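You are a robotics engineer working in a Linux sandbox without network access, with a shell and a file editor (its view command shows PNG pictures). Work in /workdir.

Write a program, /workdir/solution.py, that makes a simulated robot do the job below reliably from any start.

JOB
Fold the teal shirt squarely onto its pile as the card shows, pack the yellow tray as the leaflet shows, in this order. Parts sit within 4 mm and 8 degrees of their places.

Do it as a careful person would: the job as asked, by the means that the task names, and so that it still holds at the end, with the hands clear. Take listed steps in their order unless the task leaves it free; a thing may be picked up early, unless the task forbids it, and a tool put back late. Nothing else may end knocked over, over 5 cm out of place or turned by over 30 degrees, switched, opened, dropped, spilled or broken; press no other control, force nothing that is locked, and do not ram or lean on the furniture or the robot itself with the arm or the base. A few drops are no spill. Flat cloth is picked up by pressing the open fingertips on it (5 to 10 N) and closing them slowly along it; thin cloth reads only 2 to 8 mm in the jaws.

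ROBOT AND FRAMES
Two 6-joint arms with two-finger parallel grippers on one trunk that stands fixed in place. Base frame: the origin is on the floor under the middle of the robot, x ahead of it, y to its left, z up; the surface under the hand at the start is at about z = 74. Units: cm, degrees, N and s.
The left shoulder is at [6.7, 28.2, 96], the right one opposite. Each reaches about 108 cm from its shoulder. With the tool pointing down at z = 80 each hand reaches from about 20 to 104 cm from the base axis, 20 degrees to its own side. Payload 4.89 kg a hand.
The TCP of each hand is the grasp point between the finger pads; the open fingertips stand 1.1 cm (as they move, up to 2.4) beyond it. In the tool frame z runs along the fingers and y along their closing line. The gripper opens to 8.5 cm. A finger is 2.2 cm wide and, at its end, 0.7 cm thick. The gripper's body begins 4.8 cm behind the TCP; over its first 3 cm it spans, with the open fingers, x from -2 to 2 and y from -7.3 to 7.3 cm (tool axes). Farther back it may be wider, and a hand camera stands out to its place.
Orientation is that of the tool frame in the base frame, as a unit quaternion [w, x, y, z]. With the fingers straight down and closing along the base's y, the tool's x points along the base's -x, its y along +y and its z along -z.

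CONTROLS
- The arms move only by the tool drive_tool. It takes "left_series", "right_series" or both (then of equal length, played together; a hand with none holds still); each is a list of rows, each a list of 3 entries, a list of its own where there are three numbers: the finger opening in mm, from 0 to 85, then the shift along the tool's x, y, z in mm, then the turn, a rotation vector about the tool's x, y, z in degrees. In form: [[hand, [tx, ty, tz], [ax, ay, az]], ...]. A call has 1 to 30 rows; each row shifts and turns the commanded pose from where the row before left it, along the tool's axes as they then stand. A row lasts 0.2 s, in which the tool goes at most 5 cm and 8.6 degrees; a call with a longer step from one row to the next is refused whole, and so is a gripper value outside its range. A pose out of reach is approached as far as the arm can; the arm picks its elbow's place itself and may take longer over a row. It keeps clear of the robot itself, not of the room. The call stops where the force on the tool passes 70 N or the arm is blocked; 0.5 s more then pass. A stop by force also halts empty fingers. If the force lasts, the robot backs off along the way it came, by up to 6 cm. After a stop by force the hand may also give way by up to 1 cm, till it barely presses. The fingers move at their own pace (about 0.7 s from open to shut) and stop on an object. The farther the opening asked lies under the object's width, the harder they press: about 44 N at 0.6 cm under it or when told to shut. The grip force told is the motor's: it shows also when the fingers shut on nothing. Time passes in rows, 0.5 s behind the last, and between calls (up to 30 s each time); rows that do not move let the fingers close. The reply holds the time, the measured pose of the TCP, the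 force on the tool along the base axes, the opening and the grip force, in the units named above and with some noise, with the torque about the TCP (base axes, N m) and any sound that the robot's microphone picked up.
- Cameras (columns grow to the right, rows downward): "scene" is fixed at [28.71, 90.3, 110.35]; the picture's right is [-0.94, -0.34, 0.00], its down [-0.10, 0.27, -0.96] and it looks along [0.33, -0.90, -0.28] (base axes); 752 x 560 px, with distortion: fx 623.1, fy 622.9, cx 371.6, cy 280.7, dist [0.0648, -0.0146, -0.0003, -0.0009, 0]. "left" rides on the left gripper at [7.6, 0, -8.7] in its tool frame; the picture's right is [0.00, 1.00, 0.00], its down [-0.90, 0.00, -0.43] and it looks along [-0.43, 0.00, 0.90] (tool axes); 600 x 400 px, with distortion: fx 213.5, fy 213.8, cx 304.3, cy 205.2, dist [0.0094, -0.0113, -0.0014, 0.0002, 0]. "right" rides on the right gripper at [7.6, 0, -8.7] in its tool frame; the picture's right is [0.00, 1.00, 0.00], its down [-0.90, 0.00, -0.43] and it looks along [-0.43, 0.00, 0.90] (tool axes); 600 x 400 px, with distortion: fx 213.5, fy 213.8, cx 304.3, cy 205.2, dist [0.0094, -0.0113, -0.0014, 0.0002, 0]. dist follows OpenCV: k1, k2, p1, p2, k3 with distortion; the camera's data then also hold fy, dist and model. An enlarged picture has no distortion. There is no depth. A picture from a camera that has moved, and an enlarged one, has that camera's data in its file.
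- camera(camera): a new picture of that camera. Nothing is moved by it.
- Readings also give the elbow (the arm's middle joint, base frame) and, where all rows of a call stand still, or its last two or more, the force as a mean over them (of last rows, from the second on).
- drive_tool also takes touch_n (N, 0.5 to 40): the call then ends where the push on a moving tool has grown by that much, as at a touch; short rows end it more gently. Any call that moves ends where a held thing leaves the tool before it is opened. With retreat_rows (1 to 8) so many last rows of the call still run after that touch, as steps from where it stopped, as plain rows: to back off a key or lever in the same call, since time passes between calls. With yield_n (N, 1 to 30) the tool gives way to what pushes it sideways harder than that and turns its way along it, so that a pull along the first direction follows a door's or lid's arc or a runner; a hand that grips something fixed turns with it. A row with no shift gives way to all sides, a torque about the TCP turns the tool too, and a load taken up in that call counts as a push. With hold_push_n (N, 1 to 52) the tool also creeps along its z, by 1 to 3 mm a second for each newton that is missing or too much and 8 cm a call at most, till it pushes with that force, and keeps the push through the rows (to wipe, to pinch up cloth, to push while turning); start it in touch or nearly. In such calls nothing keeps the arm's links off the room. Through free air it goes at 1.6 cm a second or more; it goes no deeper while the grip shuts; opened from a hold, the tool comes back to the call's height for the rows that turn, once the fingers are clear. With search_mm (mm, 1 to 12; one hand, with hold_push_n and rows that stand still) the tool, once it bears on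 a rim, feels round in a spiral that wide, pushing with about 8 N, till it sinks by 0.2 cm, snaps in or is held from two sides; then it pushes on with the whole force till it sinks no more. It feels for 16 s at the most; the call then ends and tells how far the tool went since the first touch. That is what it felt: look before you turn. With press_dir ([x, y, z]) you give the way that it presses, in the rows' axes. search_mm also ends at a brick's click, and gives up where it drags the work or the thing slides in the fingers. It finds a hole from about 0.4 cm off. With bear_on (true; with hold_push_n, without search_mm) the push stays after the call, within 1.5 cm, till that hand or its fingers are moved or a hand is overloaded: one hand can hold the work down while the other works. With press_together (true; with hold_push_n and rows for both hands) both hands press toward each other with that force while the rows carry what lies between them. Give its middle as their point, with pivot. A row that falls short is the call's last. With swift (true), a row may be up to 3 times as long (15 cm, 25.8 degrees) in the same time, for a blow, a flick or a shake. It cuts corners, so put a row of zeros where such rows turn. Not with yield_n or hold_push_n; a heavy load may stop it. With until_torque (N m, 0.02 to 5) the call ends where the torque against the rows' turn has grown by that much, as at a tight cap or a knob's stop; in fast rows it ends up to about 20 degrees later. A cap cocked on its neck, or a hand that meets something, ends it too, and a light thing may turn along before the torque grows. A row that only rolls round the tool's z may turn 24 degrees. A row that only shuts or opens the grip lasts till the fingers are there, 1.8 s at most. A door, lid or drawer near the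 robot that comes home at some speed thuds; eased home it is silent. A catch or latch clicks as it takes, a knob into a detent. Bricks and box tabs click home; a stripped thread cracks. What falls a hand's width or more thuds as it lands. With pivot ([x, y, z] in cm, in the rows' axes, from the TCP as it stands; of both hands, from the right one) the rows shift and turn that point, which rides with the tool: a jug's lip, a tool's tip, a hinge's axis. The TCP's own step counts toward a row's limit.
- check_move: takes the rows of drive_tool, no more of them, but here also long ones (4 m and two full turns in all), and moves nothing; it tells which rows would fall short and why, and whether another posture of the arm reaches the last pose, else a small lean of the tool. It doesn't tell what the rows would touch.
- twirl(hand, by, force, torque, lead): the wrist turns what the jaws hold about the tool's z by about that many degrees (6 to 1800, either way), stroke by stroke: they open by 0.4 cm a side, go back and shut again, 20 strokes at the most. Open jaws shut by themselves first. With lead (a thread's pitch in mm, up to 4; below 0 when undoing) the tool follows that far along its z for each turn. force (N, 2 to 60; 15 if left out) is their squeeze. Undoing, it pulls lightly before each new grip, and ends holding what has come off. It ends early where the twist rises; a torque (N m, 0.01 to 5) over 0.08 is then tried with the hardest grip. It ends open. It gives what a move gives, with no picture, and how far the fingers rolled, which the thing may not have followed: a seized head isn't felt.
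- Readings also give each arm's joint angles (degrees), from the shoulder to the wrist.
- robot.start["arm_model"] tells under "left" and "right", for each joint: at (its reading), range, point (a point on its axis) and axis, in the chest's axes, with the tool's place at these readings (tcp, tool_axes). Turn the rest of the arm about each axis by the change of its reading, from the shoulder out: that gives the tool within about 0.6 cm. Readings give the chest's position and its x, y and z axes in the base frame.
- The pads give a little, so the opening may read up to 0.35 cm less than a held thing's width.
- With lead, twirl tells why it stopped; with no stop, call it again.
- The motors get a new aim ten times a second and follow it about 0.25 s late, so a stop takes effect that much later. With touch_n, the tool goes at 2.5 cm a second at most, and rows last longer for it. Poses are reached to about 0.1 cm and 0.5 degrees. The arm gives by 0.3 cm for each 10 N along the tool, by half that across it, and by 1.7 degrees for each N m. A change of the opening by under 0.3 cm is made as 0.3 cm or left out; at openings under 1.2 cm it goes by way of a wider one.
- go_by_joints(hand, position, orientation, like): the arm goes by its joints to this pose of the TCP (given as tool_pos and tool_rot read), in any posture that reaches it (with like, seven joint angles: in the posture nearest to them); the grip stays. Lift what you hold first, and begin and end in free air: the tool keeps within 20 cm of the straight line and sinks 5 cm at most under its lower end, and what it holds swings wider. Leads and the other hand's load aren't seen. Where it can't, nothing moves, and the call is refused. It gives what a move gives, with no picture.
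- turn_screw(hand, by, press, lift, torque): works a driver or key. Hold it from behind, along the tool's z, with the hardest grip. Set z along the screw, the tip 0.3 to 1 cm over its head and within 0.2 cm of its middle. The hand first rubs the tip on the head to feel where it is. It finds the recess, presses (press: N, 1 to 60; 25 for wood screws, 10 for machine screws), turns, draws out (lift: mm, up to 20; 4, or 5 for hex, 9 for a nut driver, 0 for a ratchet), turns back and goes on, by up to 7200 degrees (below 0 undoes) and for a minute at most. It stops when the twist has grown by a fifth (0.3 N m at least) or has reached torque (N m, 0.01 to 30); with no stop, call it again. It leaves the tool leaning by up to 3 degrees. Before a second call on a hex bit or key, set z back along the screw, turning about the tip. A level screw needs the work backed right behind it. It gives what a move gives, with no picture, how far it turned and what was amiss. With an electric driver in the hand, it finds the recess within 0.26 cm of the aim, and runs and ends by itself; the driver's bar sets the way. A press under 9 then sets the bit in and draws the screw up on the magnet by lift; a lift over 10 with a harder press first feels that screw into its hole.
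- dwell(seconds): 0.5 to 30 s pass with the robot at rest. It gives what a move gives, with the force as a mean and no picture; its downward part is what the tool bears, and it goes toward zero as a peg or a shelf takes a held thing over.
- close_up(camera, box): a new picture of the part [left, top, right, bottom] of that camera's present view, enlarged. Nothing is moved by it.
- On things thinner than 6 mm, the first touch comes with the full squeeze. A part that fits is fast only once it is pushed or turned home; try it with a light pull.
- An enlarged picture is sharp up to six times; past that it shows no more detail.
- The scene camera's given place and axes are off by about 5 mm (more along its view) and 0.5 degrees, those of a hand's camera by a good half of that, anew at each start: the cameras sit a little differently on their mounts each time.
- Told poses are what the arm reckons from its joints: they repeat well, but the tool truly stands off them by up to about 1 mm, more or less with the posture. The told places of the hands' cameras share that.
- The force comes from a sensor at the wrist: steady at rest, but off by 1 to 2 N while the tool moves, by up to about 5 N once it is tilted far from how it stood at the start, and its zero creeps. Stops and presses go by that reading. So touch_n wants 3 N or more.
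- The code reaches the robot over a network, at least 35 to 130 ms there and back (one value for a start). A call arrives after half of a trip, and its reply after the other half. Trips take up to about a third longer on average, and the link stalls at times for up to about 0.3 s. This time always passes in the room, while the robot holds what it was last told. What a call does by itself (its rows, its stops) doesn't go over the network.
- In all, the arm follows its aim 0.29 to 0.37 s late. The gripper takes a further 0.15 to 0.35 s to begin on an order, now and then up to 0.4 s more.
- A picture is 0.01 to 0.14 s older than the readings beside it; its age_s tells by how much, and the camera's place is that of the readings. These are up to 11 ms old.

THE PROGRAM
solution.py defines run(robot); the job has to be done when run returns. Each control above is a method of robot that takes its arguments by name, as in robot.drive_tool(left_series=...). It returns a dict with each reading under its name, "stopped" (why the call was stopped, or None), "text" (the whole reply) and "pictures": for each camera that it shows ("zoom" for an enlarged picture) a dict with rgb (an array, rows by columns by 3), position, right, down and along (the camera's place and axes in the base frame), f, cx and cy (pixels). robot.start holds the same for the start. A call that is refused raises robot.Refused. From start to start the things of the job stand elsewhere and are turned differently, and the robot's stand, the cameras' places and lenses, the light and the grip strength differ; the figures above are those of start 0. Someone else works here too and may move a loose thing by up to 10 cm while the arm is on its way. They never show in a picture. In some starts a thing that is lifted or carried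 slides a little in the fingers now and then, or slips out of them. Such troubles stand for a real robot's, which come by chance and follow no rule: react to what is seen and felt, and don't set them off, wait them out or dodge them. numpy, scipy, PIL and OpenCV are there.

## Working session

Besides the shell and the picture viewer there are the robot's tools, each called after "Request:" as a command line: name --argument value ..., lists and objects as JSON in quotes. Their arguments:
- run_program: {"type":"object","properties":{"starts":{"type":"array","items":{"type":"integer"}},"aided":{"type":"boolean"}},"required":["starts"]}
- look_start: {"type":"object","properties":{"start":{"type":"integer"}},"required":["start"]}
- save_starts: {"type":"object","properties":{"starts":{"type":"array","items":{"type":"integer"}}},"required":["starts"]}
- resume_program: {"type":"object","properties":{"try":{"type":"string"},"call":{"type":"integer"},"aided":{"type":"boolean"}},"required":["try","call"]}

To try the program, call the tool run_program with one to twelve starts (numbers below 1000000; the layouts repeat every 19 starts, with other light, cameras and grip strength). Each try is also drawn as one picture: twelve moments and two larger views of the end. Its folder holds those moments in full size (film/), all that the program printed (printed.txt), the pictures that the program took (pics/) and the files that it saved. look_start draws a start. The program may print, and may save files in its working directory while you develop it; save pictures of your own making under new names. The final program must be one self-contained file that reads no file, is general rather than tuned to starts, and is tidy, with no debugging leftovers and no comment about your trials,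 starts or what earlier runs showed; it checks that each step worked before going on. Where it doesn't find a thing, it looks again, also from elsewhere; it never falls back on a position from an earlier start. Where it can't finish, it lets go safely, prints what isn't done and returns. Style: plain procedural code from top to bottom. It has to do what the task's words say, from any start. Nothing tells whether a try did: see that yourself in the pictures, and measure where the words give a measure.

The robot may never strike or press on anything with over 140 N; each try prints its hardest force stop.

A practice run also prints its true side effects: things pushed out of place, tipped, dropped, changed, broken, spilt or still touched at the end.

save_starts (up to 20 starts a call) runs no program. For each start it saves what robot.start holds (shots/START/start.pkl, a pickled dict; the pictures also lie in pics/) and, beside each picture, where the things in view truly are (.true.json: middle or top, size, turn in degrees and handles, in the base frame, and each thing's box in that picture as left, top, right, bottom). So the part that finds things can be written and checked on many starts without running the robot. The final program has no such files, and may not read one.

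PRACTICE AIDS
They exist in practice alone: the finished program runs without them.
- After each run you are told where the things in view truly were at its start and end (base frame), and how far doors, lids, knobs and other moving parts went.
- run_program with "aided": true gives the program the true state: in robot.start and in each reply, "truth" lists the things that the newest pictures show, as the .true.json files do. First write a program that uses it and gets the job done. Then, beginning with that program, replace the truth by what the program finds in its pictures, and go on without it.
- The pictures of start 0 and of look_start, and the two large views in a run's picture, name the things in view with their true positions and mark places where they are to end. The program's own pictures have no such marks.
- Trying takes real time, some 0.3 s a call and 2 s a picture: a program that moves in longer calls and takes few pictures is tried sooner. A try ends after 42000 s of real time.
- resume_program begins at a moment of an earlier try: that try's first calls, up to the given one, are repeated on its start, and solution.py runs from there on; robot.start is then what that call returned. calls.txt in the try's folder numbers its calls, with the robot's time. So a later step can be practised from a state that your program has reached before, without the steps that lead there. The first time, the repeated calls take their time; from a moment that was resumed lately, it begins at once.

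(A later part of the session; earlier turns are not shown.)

View /workdir/tmp/m0.png

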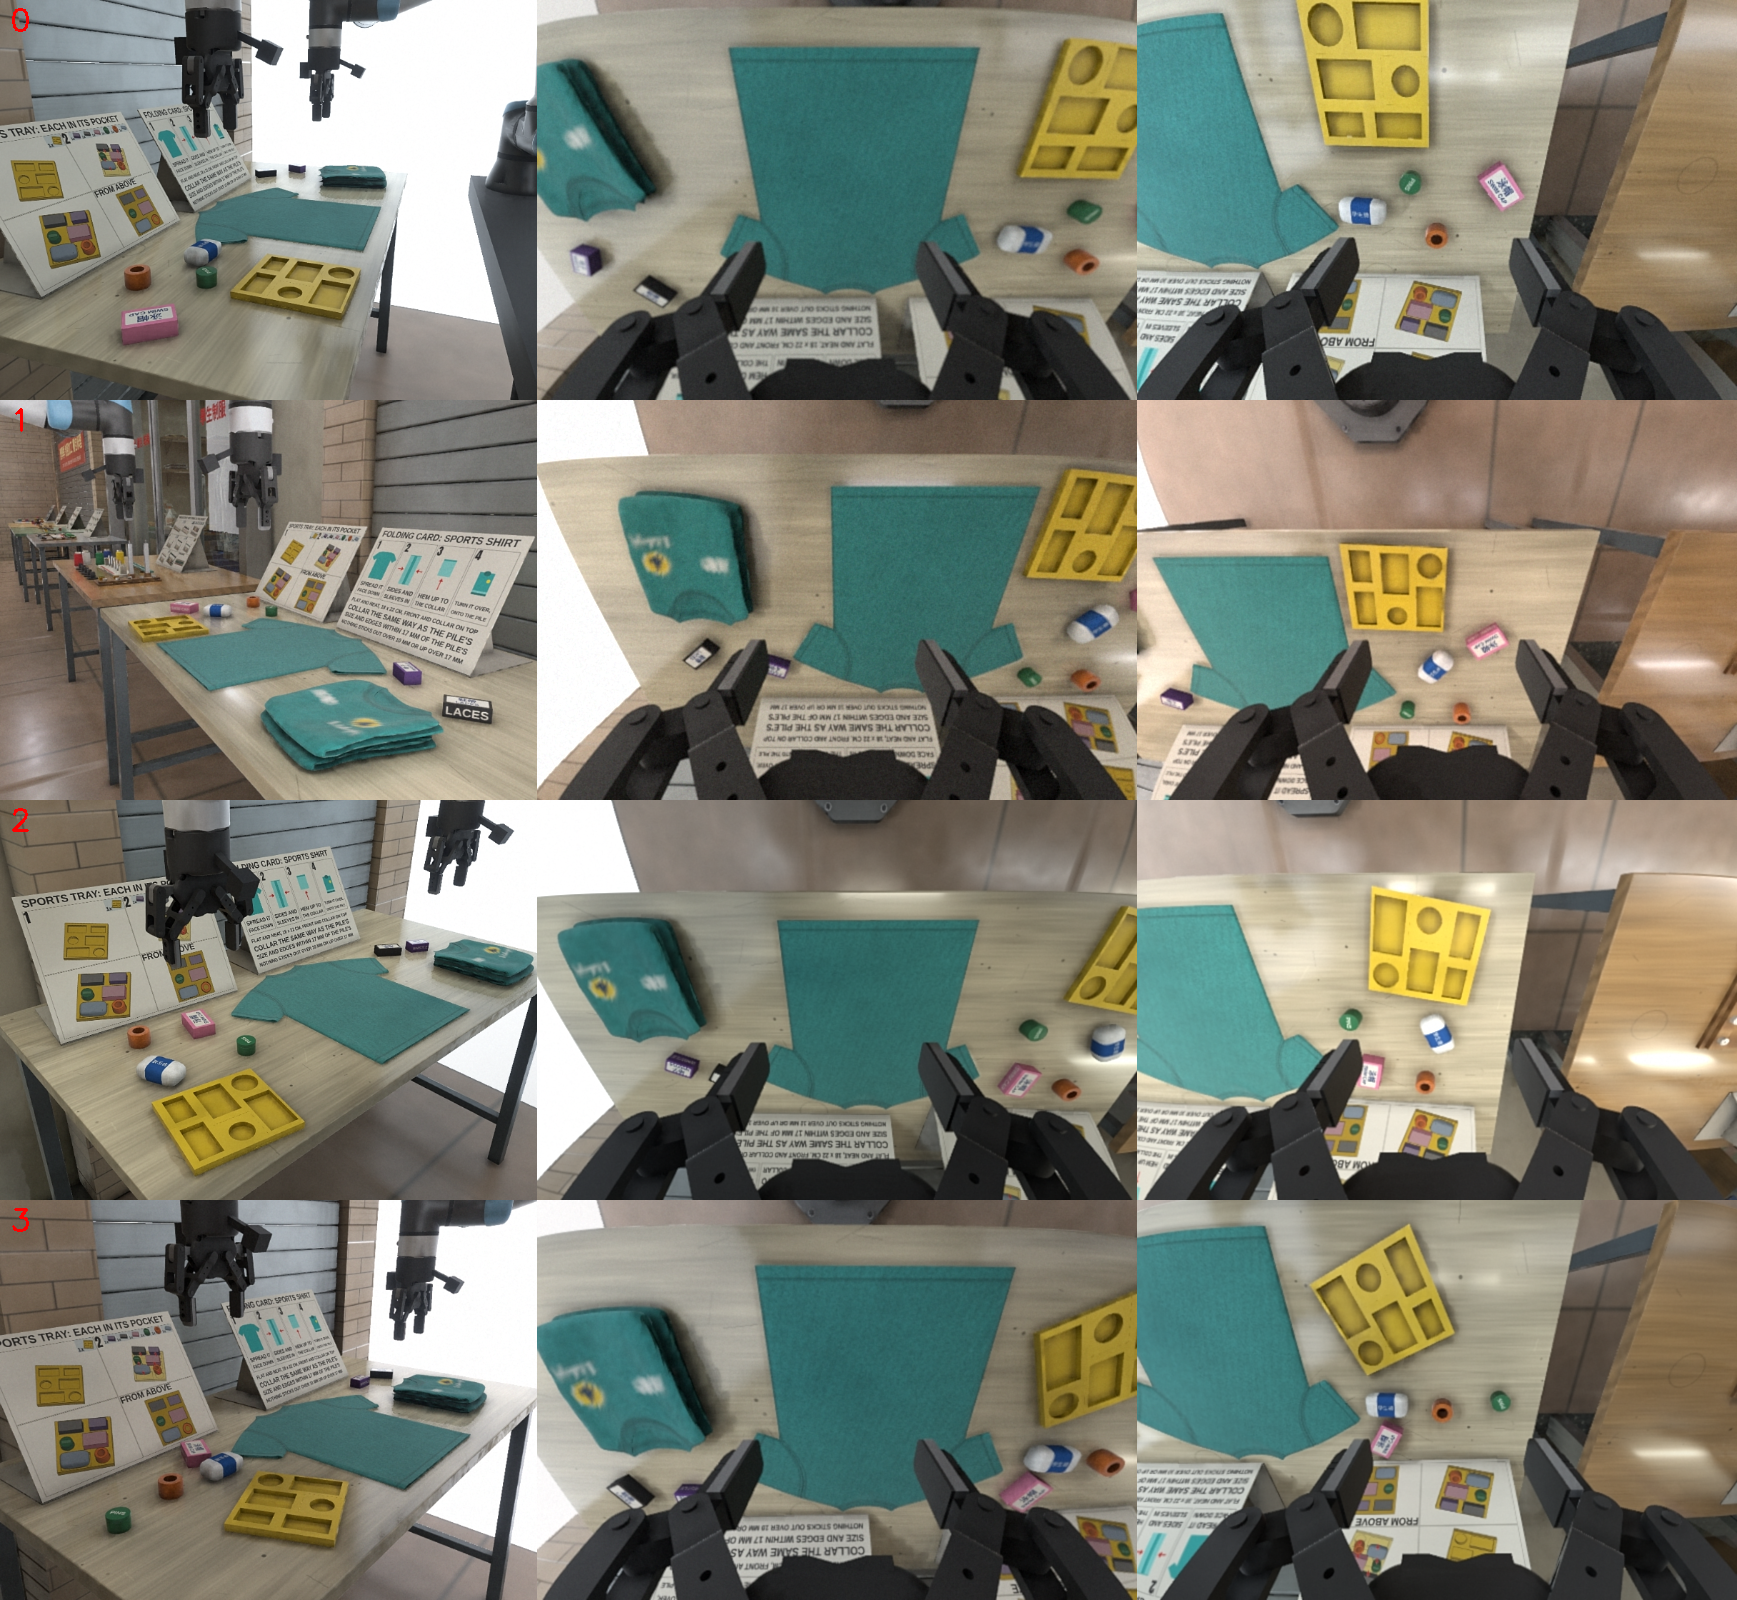

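Request:
run_program --starts '[0]'

```text
start 0: the program ran to its end; ended at 0 s after 2 calls; force stops 0; side effects: none; picture: runs/002_start0/film.png
truly, at the start (base frame, cm): teal sports shirt middle [62.4, -15.0, 74.2], its own corners (two of the hem, then the upper outer ends) [[39.2, -31.7, 74.2], [39.3, 1.6, 74.2], [73.9, 10.2, 74.3], [73.9, -40.3, 74.3]], the middle of its top edge [82.7, -15.0, 74.2], 100% lying open; sports tray middle [47.6, 21.1, 74.6], turned -91.0 degrees; sock roll middle [68.7, 17.0, 75.7], turned 85.0 degrees; wristband middle [74.2, 30.7, 75.6], turned 71.0 degrees; pin tin middle [63.1, 26.2, 75.3], turned -34.0 degrees; swim cap box middle [63.9, 42.2, 75.3], turned 37.0 degrees; lace packet middle [82.4, -56.7, 75.2], turned 41.0 degrees; whistle box middle [74.0, -67.8, 75.3], turned -21.0 degrees; tray leaflet middle [95.1, 19.0, 87.3], turned -91.0 degrees
truly, at the end (base frame, cm): teal sports shirt middle [62.4, -15.0, 74.2], its own corners (two of the hem, then the upper outer ends) [[39.2, -31.7, 74.2], [39.3, 1.6, 74.2], [73.9, 10.2, 74.3], [73.9, -40.3, 74.3]], the middle of its top edge [82.7, -15.0, 74.2], 100% lying open; sports tray middle [47.6, 21.1, 74.6], turned -91.0 degrees; sock roll middle [68.7, 17.0, 75.7], turned 85.0 degrees; wristband middle [74.2, 30.7, 75.6], turned 71.0 degrees; pin tin middle [63.1, 26.2, 75.3], turned -34.0 degrees; swim cap box middle [63.9, 42.2, 75.3], turned 37.0 degrees; lace packet middle [82.4, -56.7, 75.2], turned 41.0 degrees; whistle box middle [74.0, -67.8, 75.3], turned -21.0 degrees; tray leaflet middle [95.1, 19.0, 87.3], turned -91.0 degrees
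3.13 times; it has an f, cx and cy of its own
```

```bash
cd /workdir; ls runs/002_start0 runs/002_start0/*/; cat > solution.py <<'E'
def run(robot):
    r = robot.close_up(camera="scene", box=[460,160,752,400])
    r = robot.close_up(camera="scene", box=[345,160,525,320])
    r = robot.close_up(camera="scene", box=[350,370,640,530])
    print(r['text'])
E
```

```text
runs/002_start0:
calls.txt
film
film.png
pics
printed.txt
solution.py

runs/002_start0/film/:
00_0s.png
01_0s.png
02_0s.png
03_0s.png
04_0s.png
05_0s.png
06_0s.png
07_0s.png
08_0s.png
09_0s.png
10_0s.png
11_0s.png

runs/002_start0/pics/:
000_left.json
000_left.png
000_right.json
000_right.png
000_scene.json
000_scene.png
001_zoom.json
001_zoom.png
002_zoom.json
002_zoom.png
```

Request:
run_program --starts '[1]'

```text
start 1: the program ran to its end; ended at 0 s after 3 calls; force stops 0; side effects: none; picture: runs/003_start1/film.png
truly, at the start (base frame, cm): teal sports shirt middle [77.4, -10.0, 74.2], its own corners (two of the hem, then the upper outer ends) [[54.2, -26.7, 74.2], [54.3, 6.6, 74.2], [88.9, 15.2, 74.3], [88.9, -35.3, 74.3]], the middle of its top edge [97.7, -10.0, 74.2], 100% lying open; sports tray middle [60.8, 18.5, 74.6], turned 177.0 degrees; sock roll middle [78.6, 25.8, 75.7], turned 139.0 degrees; wristband middle [93.9, 32.2, 75.6], turned 142.0 degrees; pin tin middle [93.0, 18.5, 75.3], turned 49.0 degrees; swim cap box middle [72.1, 36.7, 75.3], turned -55.0 degrees; lace packet middle [86.5, -55.6, 75.2], turned -51.0 degrees; whistle box middle [89.7, -39.7, 75.3], turned 68.0 degrees; folded sports shirt middle [67.0, -51.0, 77.1], turned -94.0 degrees; folded sports shirt middle [66.8, -51.0, 75.0], turned -97.0 degrees
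truly, at the end (base frame, cm): teal sports shirt middle [77.4, -10.0, 74.2], its own corners (two of the hem, then the upper outer ends) [[54.2, -26.7, 74.2], [54.3, 6.6, 74.2], [88.9, 15.2, 74.3], [88.9, -35.3, 74.3]], the middle of its top edge [97.7, -10.0, 74.2], 100% lying open; sports tray middle [60.8, 18.5, 74.6], turned 177.0 degrees; sock roll middle [78.6, 25.8, 75.7], turned 139.0 degrees; wristband middle [93.9, 32.2, 75.6], turned 142.0 degrees; pin tin middle [93.0, 18.5, 75.3], turned 49.0 degrees; swim cap box middle [72.1, 36.7, 75.3], turned -55.0 degrees; lace packet middle [86.5, -55.6, 75.2], turned -51.0 degrees; whistle box middle [89.7, -39.7, 75.3], turned 68.0 degrees; folded sports shirt middle [67.0, -51.0, 77.1], turned -94.0 degrees; folded sports shirt middle [66.8, -51.0, 75.0], turned -97.0 degrees
2.62 times; it has an f, cx and cy of its own
```

View /workdir/runs/003_start1/pics/001_zoom.png

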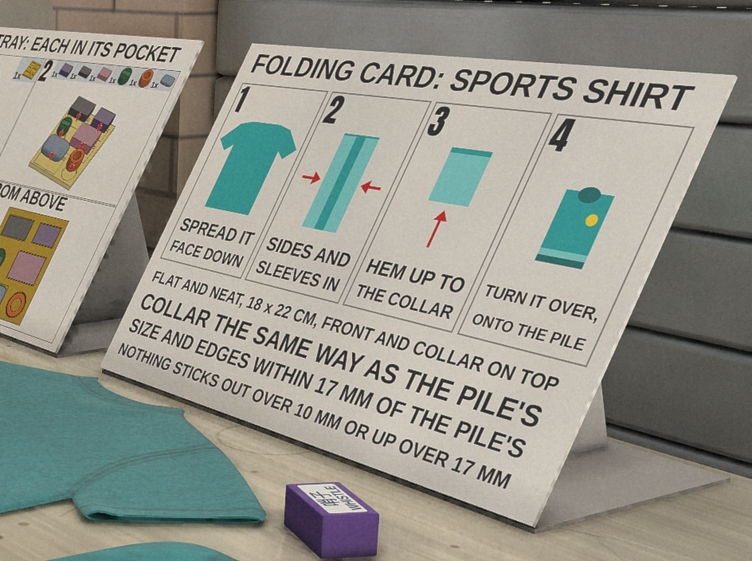

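View /workdir/runs/002_start0/pics/001_zoom.png

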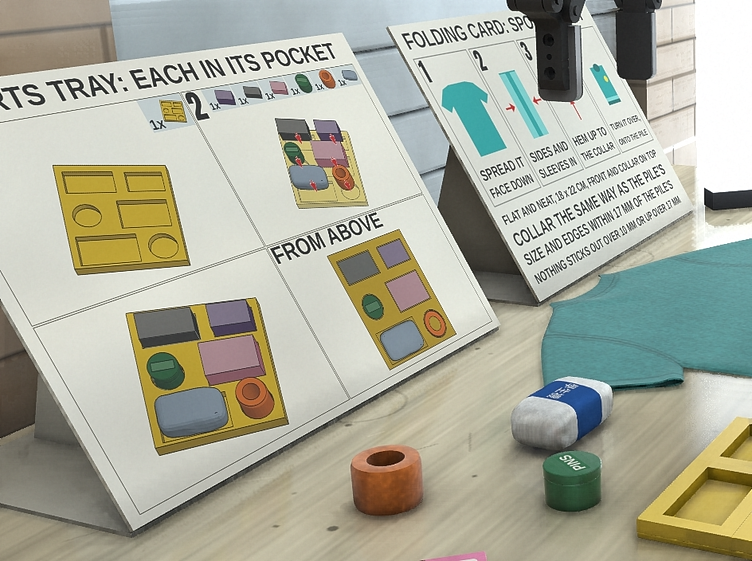

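View /workdir/runs/003_start1/pics/003_zoom.png

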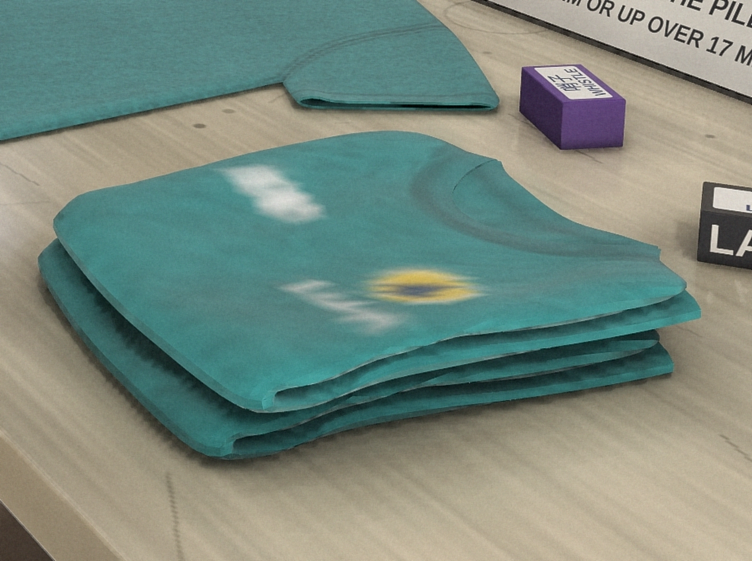

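View /workdir/runs/003_start1/film.png

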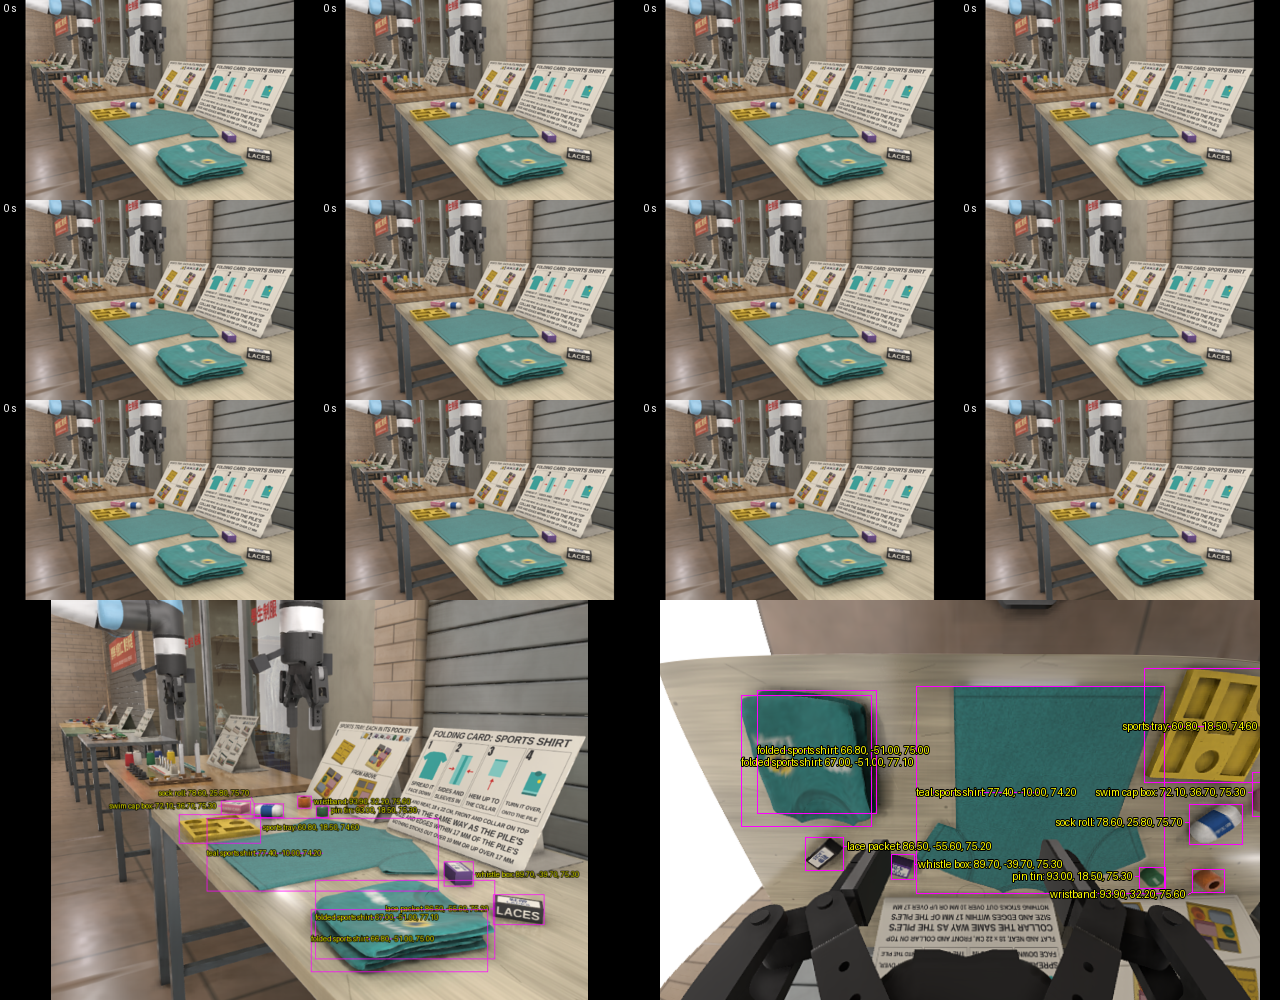

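```bash
cd /workdir; python3 -c "
import pickle, json, cv2, numpy as np
ims=[]
for i in range(4,19):
    s=pickle.load(open(f'shots/{i}/start.pkl','rb'))
    r=cv2.resize(s['pictures']['scene']['rgb'],(470,350),interpolation=cv2.INTER_AREA); cv2.putText(r,str(i),(10,30),0,1,(255,0,0),2)
    ims.append(r)
ims.append(ims[-1]*0)
cv2.imwrite('tmp/m.png',np.vstack([np.hstack(ims[k:k+4]) for k in range(0,16,4)])[:,:,::-1])
"

```

```text
(no output)
```

View /workdir/tmp/m.png

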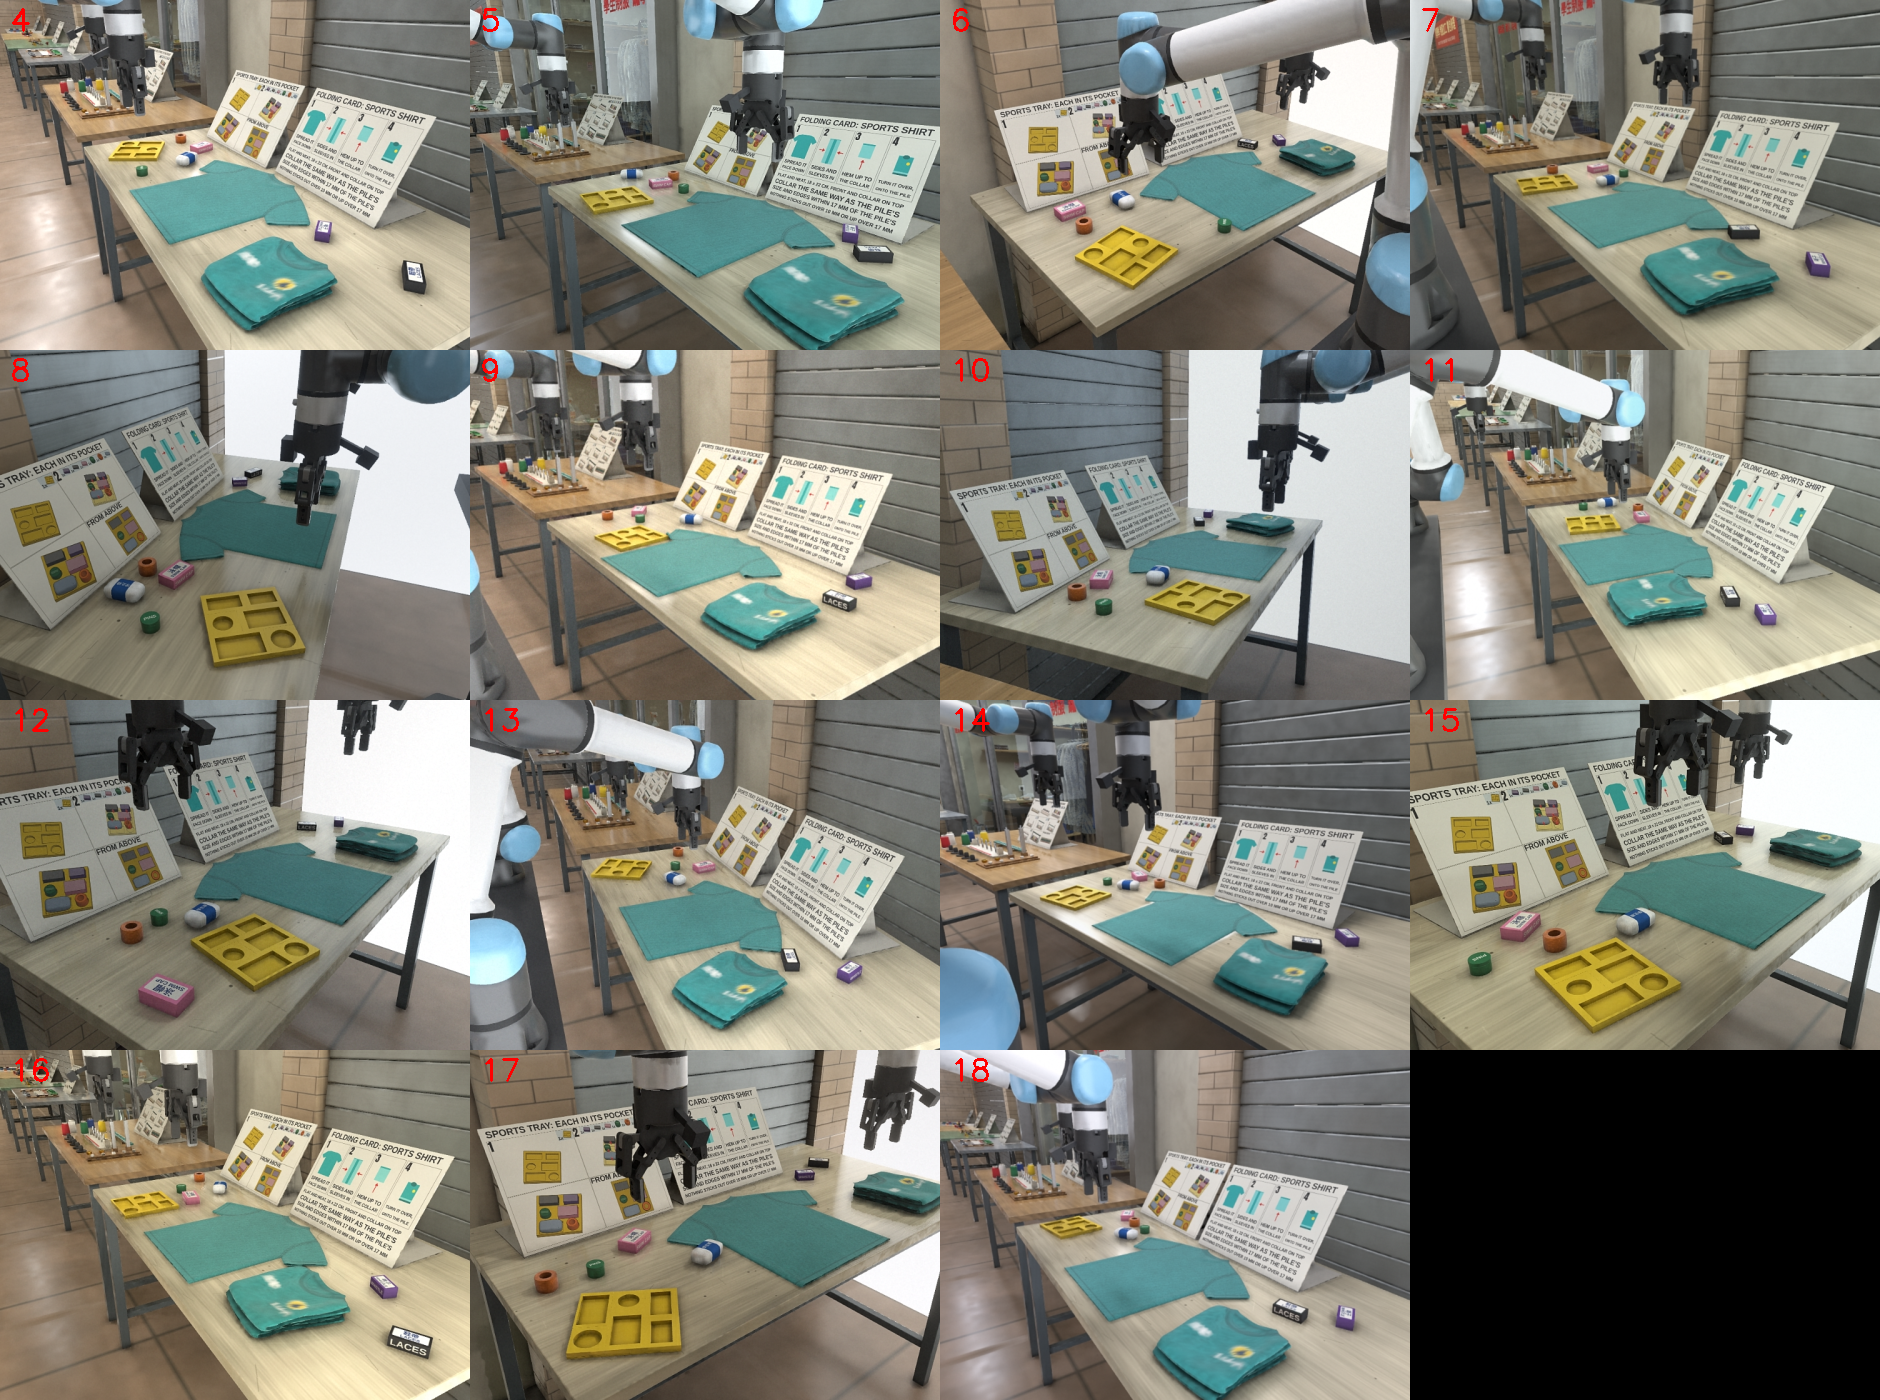

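```bash
mkdir -p /workdir/dev; cd /workdir/dev; cat > base.py <<'E'
import numpy as np, cv2, pickle
from scipy.spatial.transform import Rotation as Rot
np.set_printoptions(precision=2, suppress=True, linewidth=200)
TABLE = 74.0
DOWN = np.diag([-1.0, 1.0, -1.0])
S = {}

def turn(axis, deg):
    a = np.asarray(axis, float)
    return Rot.from_rotvec(a / np.linalg.norm(a) * np.radians(deg)).as_matrix()

def frame(yaw=0.0, lean=0.0, toward=0.0):
    t = np.radians(toward)
    return turn([np.sin(t), -np.cos(t), 0], lean) @ turn([0, 0, 1], yaw) @ DOWN

def note(r):
    S['r'] = r
    return r

def begin(robot):
    S['robot'] = robot
    note(robot.start)
    S['grip'] = {h: (85.0 if robot.start[h+'_opening']>8 else 0.0) for h in ('left','right')}

def pose(h):
    r = S['r']
    w, x, y, z = r[h + '_tool_rot']
    return np.array(r[h + '_tool_pos'], float), Rot.from_quat([x, y, z, w]).as_matrix()

def make_rows(paths, step, spin):
    n = max(len(p) for p in paths.values())
    cur = {h: pose(h) + (S['grip'][h],) for h in paths}
    rows = {h: [] for h in paths}
    for k in range(n):
        goal = {}
        count = 1
        for h, path in paths.items():
            w = path[min(k, len(path) - 1)]
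            p = np.array(w[0], float); R = w[1]
            g = w[2] if len(w) > 2 else cur[h][2]
            rv = Rot.from_matrix(cur[h][1].T @ R).as_rotvec()
            goal[h] = p, R, g, rv
            count = max(count, int(np.ceil(np.linalg.norm(p - cur[h][0]) / step - 1e-6)), int(np.ceil(np.degrees(np.linalg.norm(rv)) / spin - 1e-6)))
        for h in paths:
            p0, R0, g0 = cur[h]
            p, R, g, rv = goal[h]
            for i in range(count):
                Ri = R0 @ Rot.from_rotvec(rv * i / count).as_matrix()
                rows[h].append([float(g0 + (g - g0) * (i + 1) / count), (Ri.T @ (p - p0) * 10 / count).tolist(), np.degrees(rv / count).tolist()])
            cur[h] = p, R, g
    return rows

def drive(rows, **kw):
    n = len(next(iter(rows.values())))
    for i in range(0, n, 30):
        r = note(S['robot'].drive_tool(**{h + '_series': v[i:i + 30] for h, v in rows.items()}, **kw))
        for h, v in rows.items():
            S['grip'][h] = v[i:i + 30][-1][0]
        if r['stopped']:
            print('  stopped:', r['stopped'])
            break
    return r

def move(step=4.5, spin=8.0, opts={}, **paths):
    return drive(make_rows(paths, step, spin), **opts)

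def check(step=4.5, spin=8.0, **paths):
    rows = make_rows(paths, 1000, 1000)
    return S['robot'].check_move(**{h + '_series': v for h, v in rows.items()})

def still(grips, **kw):
    return drive({h: [[float(g), [0, 0, 0], [0, 0, 0]] for g in gs] for h, gs in grips.items()}, **kw)

def show(tag):
    r = S['r']
    print(tag, 't', r['time_s'], *[f"| {h[0]} {r[h+'_tool_pos']} F{r[h+'_force']} o{r[h+'_opening']} g{r[h+'_finger_force']}" for h in ('left', 'right')], list(r.get('pictures', {})))

def project(pic, P):
    d = np.asarray(P, float) - pic['position']
    z = d @ pic['along']
    z = np.where(z > 1e-3, z, np.nan)
    x, y = d @ pic['right'] / z, d @ pic['down'] / z
    if pic.get('dist') is not None:
        k1, k2, p1, p2, k3 = pic['dist']
        r2 = x * x + y * y
        r2 = np.where(r2 < 3.6, r2, np.nan)
        s = 1 + k1 * r2 + k2 * r2 ** 2 + k3 * r2 ** 3
        x, y = x * s + 2 * p1 * x * y + p2 * (r2 + 2 * x * x), y * s + p1 * (r2 + 2 * y * y) + 2 * p2 * x * y
    return np.stack([pic['f'] * x + pic['cx'], pic.get('fy', pic['f']) * y + pic['cy']], -1)

def spy(name, centre, half=25):
    pic = S['scene']
    c = np.array(centre, float)
    u = project(pic, c); d = np.linalg.norm(c - pic['position'])
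    w = half * pic['f'] / d
    box = [int(max(0, u[0] - w)), int(max(0, u[1] - w * .75)), int(min(751, u[0] + w)), int(min(559, u[1] + w * .75))]
    r = S['robot'].close_up(camera='scene', box=box)
    cv2.imwrite(name + '.jpg', r['pictures']['zoom']['rgb'][:, :, ::-1])
E
cat > e1.py <<'E'
def run(robot):
    import time
    begin(robot); S['scene']=robot.start['pictures']['scene']
    sh=[t for t in robot.start['truth'] if 'teal' in t['name']][0]
    print(sh)
    xc,yc,_=sh['centre']
    t0=time.time()
    # hem corner, left side, with the left hand
    p=np.array([xc-23.2+2.0,yc+16.6-1.0,79])
    r=move(left=[(p,frame(),40)], right=[([53,-40,100],frame())])
    print(r['text']); show('above'); print(time.time()-t0)
    r=move(left=[(p-[0,0,5],frame())],step=0.5,opts=dict(touch_n=4)); show('touch'); print(r['text'])
    spy('a0',p-[0,0,3],10)
    r=still({'left':[40]*3+list(np.linspace(40,0,12))+[0]*3},hold_push_n=7); show('pinch'); print(r['text'])
    spy('a1',p-[0,0,3],10)
    q=pose('left')[0]
    r=move(left=[(q+[0,-2,5],frame())],step=1); show('lift')
    spy('a2',p-[0,0,0],15)
    r=move(left=[(q+[0,-7,7],frame()),(q+[0,-12,4],frame()),(q+[0,-13.5,1.5],frame())],step=1); show('over')
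    spy('a3',p+[5,-5,0],22)
    r=still({'left':[30]*4}); show('open')
    q=pose('left')[0]
    r=move(left=[(q+[0,0,15],frame())],step=2); show('up')
    spy('a4',p+[5,-5,0],22)
    print(time.time()-t0)
E
cat base.py e1.py > ../solution.py
cat > /workdir/dev/mont.py <<'E'
import sys,cv2,glob,numpy as np,os
# mont.py out cols width files...
out,cols,w=sys.argv[1],int(sys.argv[2]),int(sys.argv[3])
ims=[]
for f in sys.argv[4:]:
    im=cv2.imread(f); im=cv2.resize(im,(w,int(im.shape[0]*w/im.shape[1])),interpolation=cv2.INTER_AREA)
    t=f.split('/'); t=(t[-2].split('_')[-1] if len(t)>1 else '')+' '+t[-1][:-4]
    cv2.putText(im,t,(4,16),0,.5,(0,0,255),1,cv2.LINE_AA); ims.append(im)
h=max(i.shape[0] for i in ims)
ims=[np.pad(i,((0,h-i.shape[0]),(0,0),(0,0))) for i in ims]
while len(ims)%cols: ims.append(ims[0]*0)
cv2.imwrite(out,np.vstack([np.hstack(ims[k:k+cols]) for k in range(0,len(ims),cols)]))
E
```

```text
(no output)
```

Request:
run_program --starts '[0]' --aided true

```text
start 0: the program ran to its end; ended at 20 s after 12 calls; force stops 0; side effects: none; picture: runs/004_start0/film.png
truly, at the start (base frame, cm): teal sports shirt middle [62.4, -15.0, 74.2], its own corners (two of the hem, then the upper outer ends) [[39.2, -31.7, 74.2], [39.3, 1.6, 74.2], [73.9, 10.2, 74.3], [73.9, -40.3, 74.3]], the middle of its top edge [82.7, -15.0, 74.2], 100% lying open; sports tray middle [47.6, 21.1, 74.6], turned -91.0 degrees; sock roll middle [68.7, 17.0, 75.7], turned 85.0 degrees; wristband middle [74.2, 30.7, 75.6], turned 71.0 degrees; pin tin middle [63.1, 26.2, 75.3], turned -34.0 degrees; swim cap box middle [63.9, 42.2, 75.3], turned 37.0 degrees; lace packet middle [82.4, -56.7, 75.2], turned 41.0 degrees; whistle box middle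 [74.0, -67.8, 75.3], turned -21.0 degrees; tray leaflet middle [95.1, 19.0, 87.3], turned -91.0 degrees
truly, at the end (base frame, cm): teal sports shirt middle [61.3, -15.7, 74.4], its own corners (two of the hem, then the upper outer ends) [[38.2, -30.2, 74.2], [39.3, -13.0, 76.0], [68.5, 7.6, 74.2], [72.6, -39.8, 74.2]], the middle of its top edge [81.9, -14.6, 74.2], 89% lying open; sports tray middle [47.6, 21.1, 74.6], turned -91.0 degrees; sock roll middle [68.7, 17.0, 75.7], turned 85.0 degrees; wristband middle [74.2, 30.7, 75.6], turned 71.0 degrees; pin tin middle [63.1, 26.2, 75.3], turned -34.0 degrees; swim cap box middle [63.9, 42.2, 75.3], turned 37.0 degrees; lace packet middle [82.4, -56.7, 75.2], turned 41.0 degrees; whistle box middle [74.0, -67.8, 75.3], turned -21.0 degrees; folded sports shirt middle [52.5, -58.6, 77.1], turned -78.0 degrees; folded sports shirt middle [52.4, -57.7, 75.0], turned -81.0 degrees
 76.5] F[-0.2, 0.5, 2.5] o4.07 g0.1 | r [52.97, -39.94, 100.02] F[0.4, 0.0, 0.0] o8.53 g0.0 []
time_s: 5.1
left_tool_pos: [41.17, 0.57, 76.5]
left_tool_rot: [-0.002, 0.0, 1.0, -0.001]
left_force: [-0.2, 0.5, 2.5]
left_wrist_torque: [-0.06, -0.01, -0.02]
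left_opening: 4.07
left_finger_force: 0.1
left_joint angles: [35.3, 29.1, 0.0, 116.7, 145.8, 89.8, 35.3]
left_elbow: [22.5, 29.49, 133.09]
right_tool_pos: [52.97, -39.94, 100.02]
right_tool_rot: [0.0, 0.001, 1.0, 0.0]
right_force: [0.4, 0.0, 0.0]
right_wrist_torque: [0.01, 0.07, -0.02]
right_opening: 8.53
right_finger_force: 0.0
right_joint angles: [-14.1, -1.9, 0.0, 113.2, 111.3, 90.0, -14.0]
right_elbow: [4.81, -40.99, 138.48]
left joints allow a turn about the tool's z of: [210.0, -140.0]
chest position: [-0.01, -0.01, 96.01]
chest axes: [[1.0, 0.0, 0.0], [0.0, 1.0, 0.0], [0.0, 0.0, 1.0]]
stopped in row 8 (left hand): the force on the tool changed by as much as was asked; the commanded pose now lies on the row's line, as far along as the tool got
pinch t 9.8 | l [41.25, 0.5, 76.63] F[0.0, -1.0, 7.3] o0.4 g34.1 | r [52.96, -39.94, 100.03] F[0.2, 0.1, 0.1] o8.53 g0.0 []
time_s: 9.8
left_tool_pos: [41.25, 0.5, 76.63]
left_tool_rot: [0.001, 0.001, 1.0, -0.002]
left_force: [0.0, -1.0, 7.3]
left_mean force: [-0.12, -1.13, 7.1]
left_wrist_torque: [-0.15, 0.02, -0.01]
left_opening: 0.4
left_finger_force: 34.1
left_joint angles: [35.3, 29.0, 0.0, 116.7, 145.9, 89.9, 35.2]
left_elbow: [22.4, 29.49, 133.19]
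right_tool_pos: [52.96, -39.94, 100.03]
right_tool_rot: [0.0, 0.001, 1.0, 0.0]
right_force: [0.2, 0.1, 0.1]
right_mean force: [0.18, 0.03, 0.09]
right_wrist_torque: [0.0, 0.04, -0.01]
right_opening: 8.53
right_finger_force: 0.0
right_joint angles: [-14.1, -1.9, 0.0, 113.2, 111.3, 90.0, -14.0]
right_elbow: [4.81, -40.99, 138.48]
left joints allow a turn about the tool's z of: [210.0, -140.0]
chest position: [-0.02, -0.01, 96.01]
chest axes: [[1.0, 0.0, 0.0001], [0.0, 1.0, 0.0], [-0.0001, 0.0, 1.0]]
lift t 11.9 | l [41.16, -1.42, 81.38] F[0.5, -0.1, -0.5] o0.4 g33.7 | r [52.97, -39.93, 100.02] F[0.2, -0.1, 0.1] o8.53 g0.0 []
over t 15.8 | l [41.37, -13.0, 78.16] F[0.1, 0.3, -0.1] o0.4 g34.0 | r [52.97, -39.94, 100.02] F[0.0, 0.0, 0.3] o8.53 g0.1 []
open t 17.9 | l [41.37, -12.99, 78.17] F[0.1, 0.3, -0.1] o2.99 g0.0 | r [52.97, -39.93, 100.02] F[0.1, 0.1, 0.1] o8.53 g0.0 []
up t 20.2 | l [41.37, -13.0, 93.2] F[-0.2, 0.1, -0.5] o2.99 g0.0 | r [52.97, -39.93, 100.02] F[0.0, -0.1, 0.1] o8.53 g0.1 []
120.7927188873291
```

```bash
cd /workdir; ls runs/004*/ runs/004*/pics; cat runs/004*/printed.txt | cut -c1-400 | head -120; cat runs/004*/calls.txt | cut -c1-200
```

```text
runs/004_start0/:
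a0.jpg
a1.jpg
a2.jpg
a3.jpg
a4.jpg
calls.txt
film
film.png
pics
printed.txt
solution.py

runs/004_start0/pics:
000_left.json
000_left.png
000_right.json
000_right.png
000_scene.json
000_scene.png
004_zoom.json
004_zoom.png
006_zoom.json
006_zoom.png
009_zoom.json
009_zoom.png
011_zoom.json
011_zoom.png
015_zoom.json
015_zoom.png
{'name': 'teal sports shirt', 'centre': [62.4, -15.0, 74.2], 'corners': [[39.2, -31.7, 74.2], [73.9, -40.3, 74.3], [73.9, 10.2, 74.3], [39.3, 1.6, 74.2]], 'top_z': 74.8, 'own_corners': [[39.2, -31.7, 74.2], [39.3, 1.6, 74.2], [73.9, 10.2, 74.3], [73.9, -40.3, 74.3]], 'lies_open': 1.0, 'neck': [82.7, -15.0, 74.2]}
time_s: 3.0
left_tool_pos: [41.17, 0.62, 79.06]
left_tool_rot: [-0.001, 0.0, 1.0, 0.0]
left_force: [0.0, 0.1, 0.0]
left_wrist_torque: [-0.01, 0.01, 0.0]
left_opening: 4.03
left_finger_force: 0.0
left_joint angles: [35.4, 26.0, 0.0, 116.2, 142.1, 90.0, 35.4]
left_elbow: [20.81, 30.71, 134.22]
right_tool_pos: [52.96, -39.96, 100.03]
right_tool_rot: [0.0, 0.001, 1.0, 0.001]
right_force: [-0.3, 0.0, -0.1]
right_wrist_torque: [0.02, -0.03, -0.02]
right_opening: 8.53
right_finger_force: 0.2
right_joint angles: [-14.1, -2.0, 0.0, 113.3, 111.3, 89.9, -14.0]
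right_elbow: [4.81, -40.99, 138.48]
left joints allow a turn about the tool's z of: [210.0, -140.0]
right joints allow a turn about the tool's z of: [190.0, -160.0]
chest position: [-0.01, 0.0, 96.01]
chest axes: [[1.0, -0.0001, 0.0], [0.0001, 1.0, -0.0001], [0.0, 0.0001, 1.0]]
above t 3.0 | l [41.17, 0.62, 79.06] F[0.0, 0.1, 0.0] o4.03 g0.0 | r [52.96, -39.96, 100.03] F[-0.3, 0.0, -0.1] o8.53 g0.2 []
2.067021131515503
  stopped: stopped in row 8 (left hand): the force on the tool changed by as much as was asked; the commanded pose now lies on the row's line, as far along as the tool got
touch t 5.1 | l [41.17, 0.57, 76.5] F[-0.2, 0.5, 2.5] o4.07 g0.1 | r [52.97, -39.94, 100.02] F[0.4, 0.0, 0.0] o8.53 g0.0 []
time_s: 5.1
left_tool_pos: [41.17, 0.57, 76.5]
left_tool_rot: [-0.002, 0.0, 1.0, -0.001]
left_force: [-0.2, 0.5, 2.5]
left_wrist_torque: [-0.06, -0.01, -0.02]
left_opening: 4.07
left_finger_force: 0.1
left_joint angles: [35.3, 29.1, 0.0, 116.7, 145.8, 89.8, 35.3]
left_elbow: [22.5, 29.49, 133.09]
right_tool_pos: [52.97, -39.94, 100.02]
right_tool_rot: [0.0, 0.001, 1.0, 0.0]
right_force: [0.4, 0.0, 0.0]
right_wrist_torque: [0.01, 0.07, -0.02]
right_opening: 8.53
right_finger_force: 0.0
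right_joint angles: [-14.1, -1.9, 0.0, 113.2, 111.3, 90.0, -14.0]
right_elbow: [4.81, -40.99, 138.48]
left joints allow a turn about the tool's z of: [210.0, -140.0]
chest position: [-0.01, -0.01, 96.01]
chest axes: [[1.0, 0.0, 0.0], [0.0, 1.0, 0.0], [0.0, 0.0, 1.0]]
stopped in row 8 (left hand): the force on the tool changed by as much as was asked; the commanded pose now lies on the row's line, as far along as the tool got
pinch t 9.8 | l [41.25, 0.5, 76.63] F[0.0, -1.0, 7.3] o0.4 g34.1 | r [52.96, -39.94, 100.03] F[0.2, 0.1, 0.1] o8.53 g0.0 []
time_s: 9.8
left_tool_pos: [41.25, 0.5, 76.63]
left_tool_rot: [0.001, 0.001, 1.0, -0.002]
left_force: [0.0, -1.0, 7.3]
left_mean force: [-0.12, -1.13, 7.1]
left_wrist_torque: [-0.15, 0.02, -0.01]
left_opening: 0.4
left_finger_force: 34.1
left_joint angles: [35.3, 29.0, 0.0, 116.7, 145.9, 89.9, 35.2]
left_elbow: [22.4, 29.49, 133.19]
right_tool_pos: [52.96, -39.94, 100.03]
right_tool_rot: [0.0, 0.001, 1.0, 0.0]
right_force: [0.2, 0.1, 0.1]
right_mean force: [0.18, 0.03, 0.09]
right_wrist_torque: [0.0, 0.04, -0.01]
right_opening: 8.53
right_finger_force: 0.0
right_joint angles: [-14.1, -1.9, 0.0, 113.2, 111.3, 90.0, -14.0]
right_elbow: [4.81, -40.99, 138.48]
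left joints allow a turn about the tool's z of: [210.0, -140.0]
chest position: [-0.02, -0.01, 96.01]
chest axes: [[1.0, 0.0, 0.0001], [0.0, 1.0, 0.0], [-0.0001, 0.0, 1.0]]
lift t 11.9 | l [41.16, -1.42, 81.38] F[0.5, -0.1, -0.5] o0.4 g33.7 | r [52.97, -39.93, 100.02] F[0.2, -0.1, 0.1] o8.53 g0.0 []
over t 15.8 | l [41.37, -13.0, 78.16] F[0.1, 0.3, -0.1] o0.4 g34.0 | r [52.97, -39.94, 100.02] F[0.0, 0.0, 0.3] o8.53 g0.1 []
open t 17.9 | l [41.37, -12.99, 78.17] F[0.1, 0.3, -0.1] o2.99 g0.0 | r [52.97, -39.93, 100.02] F[0.1, 0.1, 0.1] o8.53 g0.0 []
up t 20.2 | l [41.37, -13.0, 93.2] F[-0.2, 0.1, -0.5] o2.99 g0.0 | r [52.97, -39.93, 100.02] F[0.0, -0.1, 0.1] o8.53 g0.1 []
120.7927188873291
1 3.0 s drive_tool
2 5.1 s drive_tool
3 5.2 s close_up
4 9.8 s drive_tool
5 9.9 s close_up
6 11.9 s drive_tool
7 12.0 s close_up
8 15.8 s drive_tool
9 15.9 s close_up
10 17.9 s drive_tool
11 20.2 s drive_tool
12 20.3 s close_up
```

```bash
cd /workdir; python3 dev/mont.py tmp/m.png 3 560 runs/004*/a?.jpg
```

```text
(no output)
```

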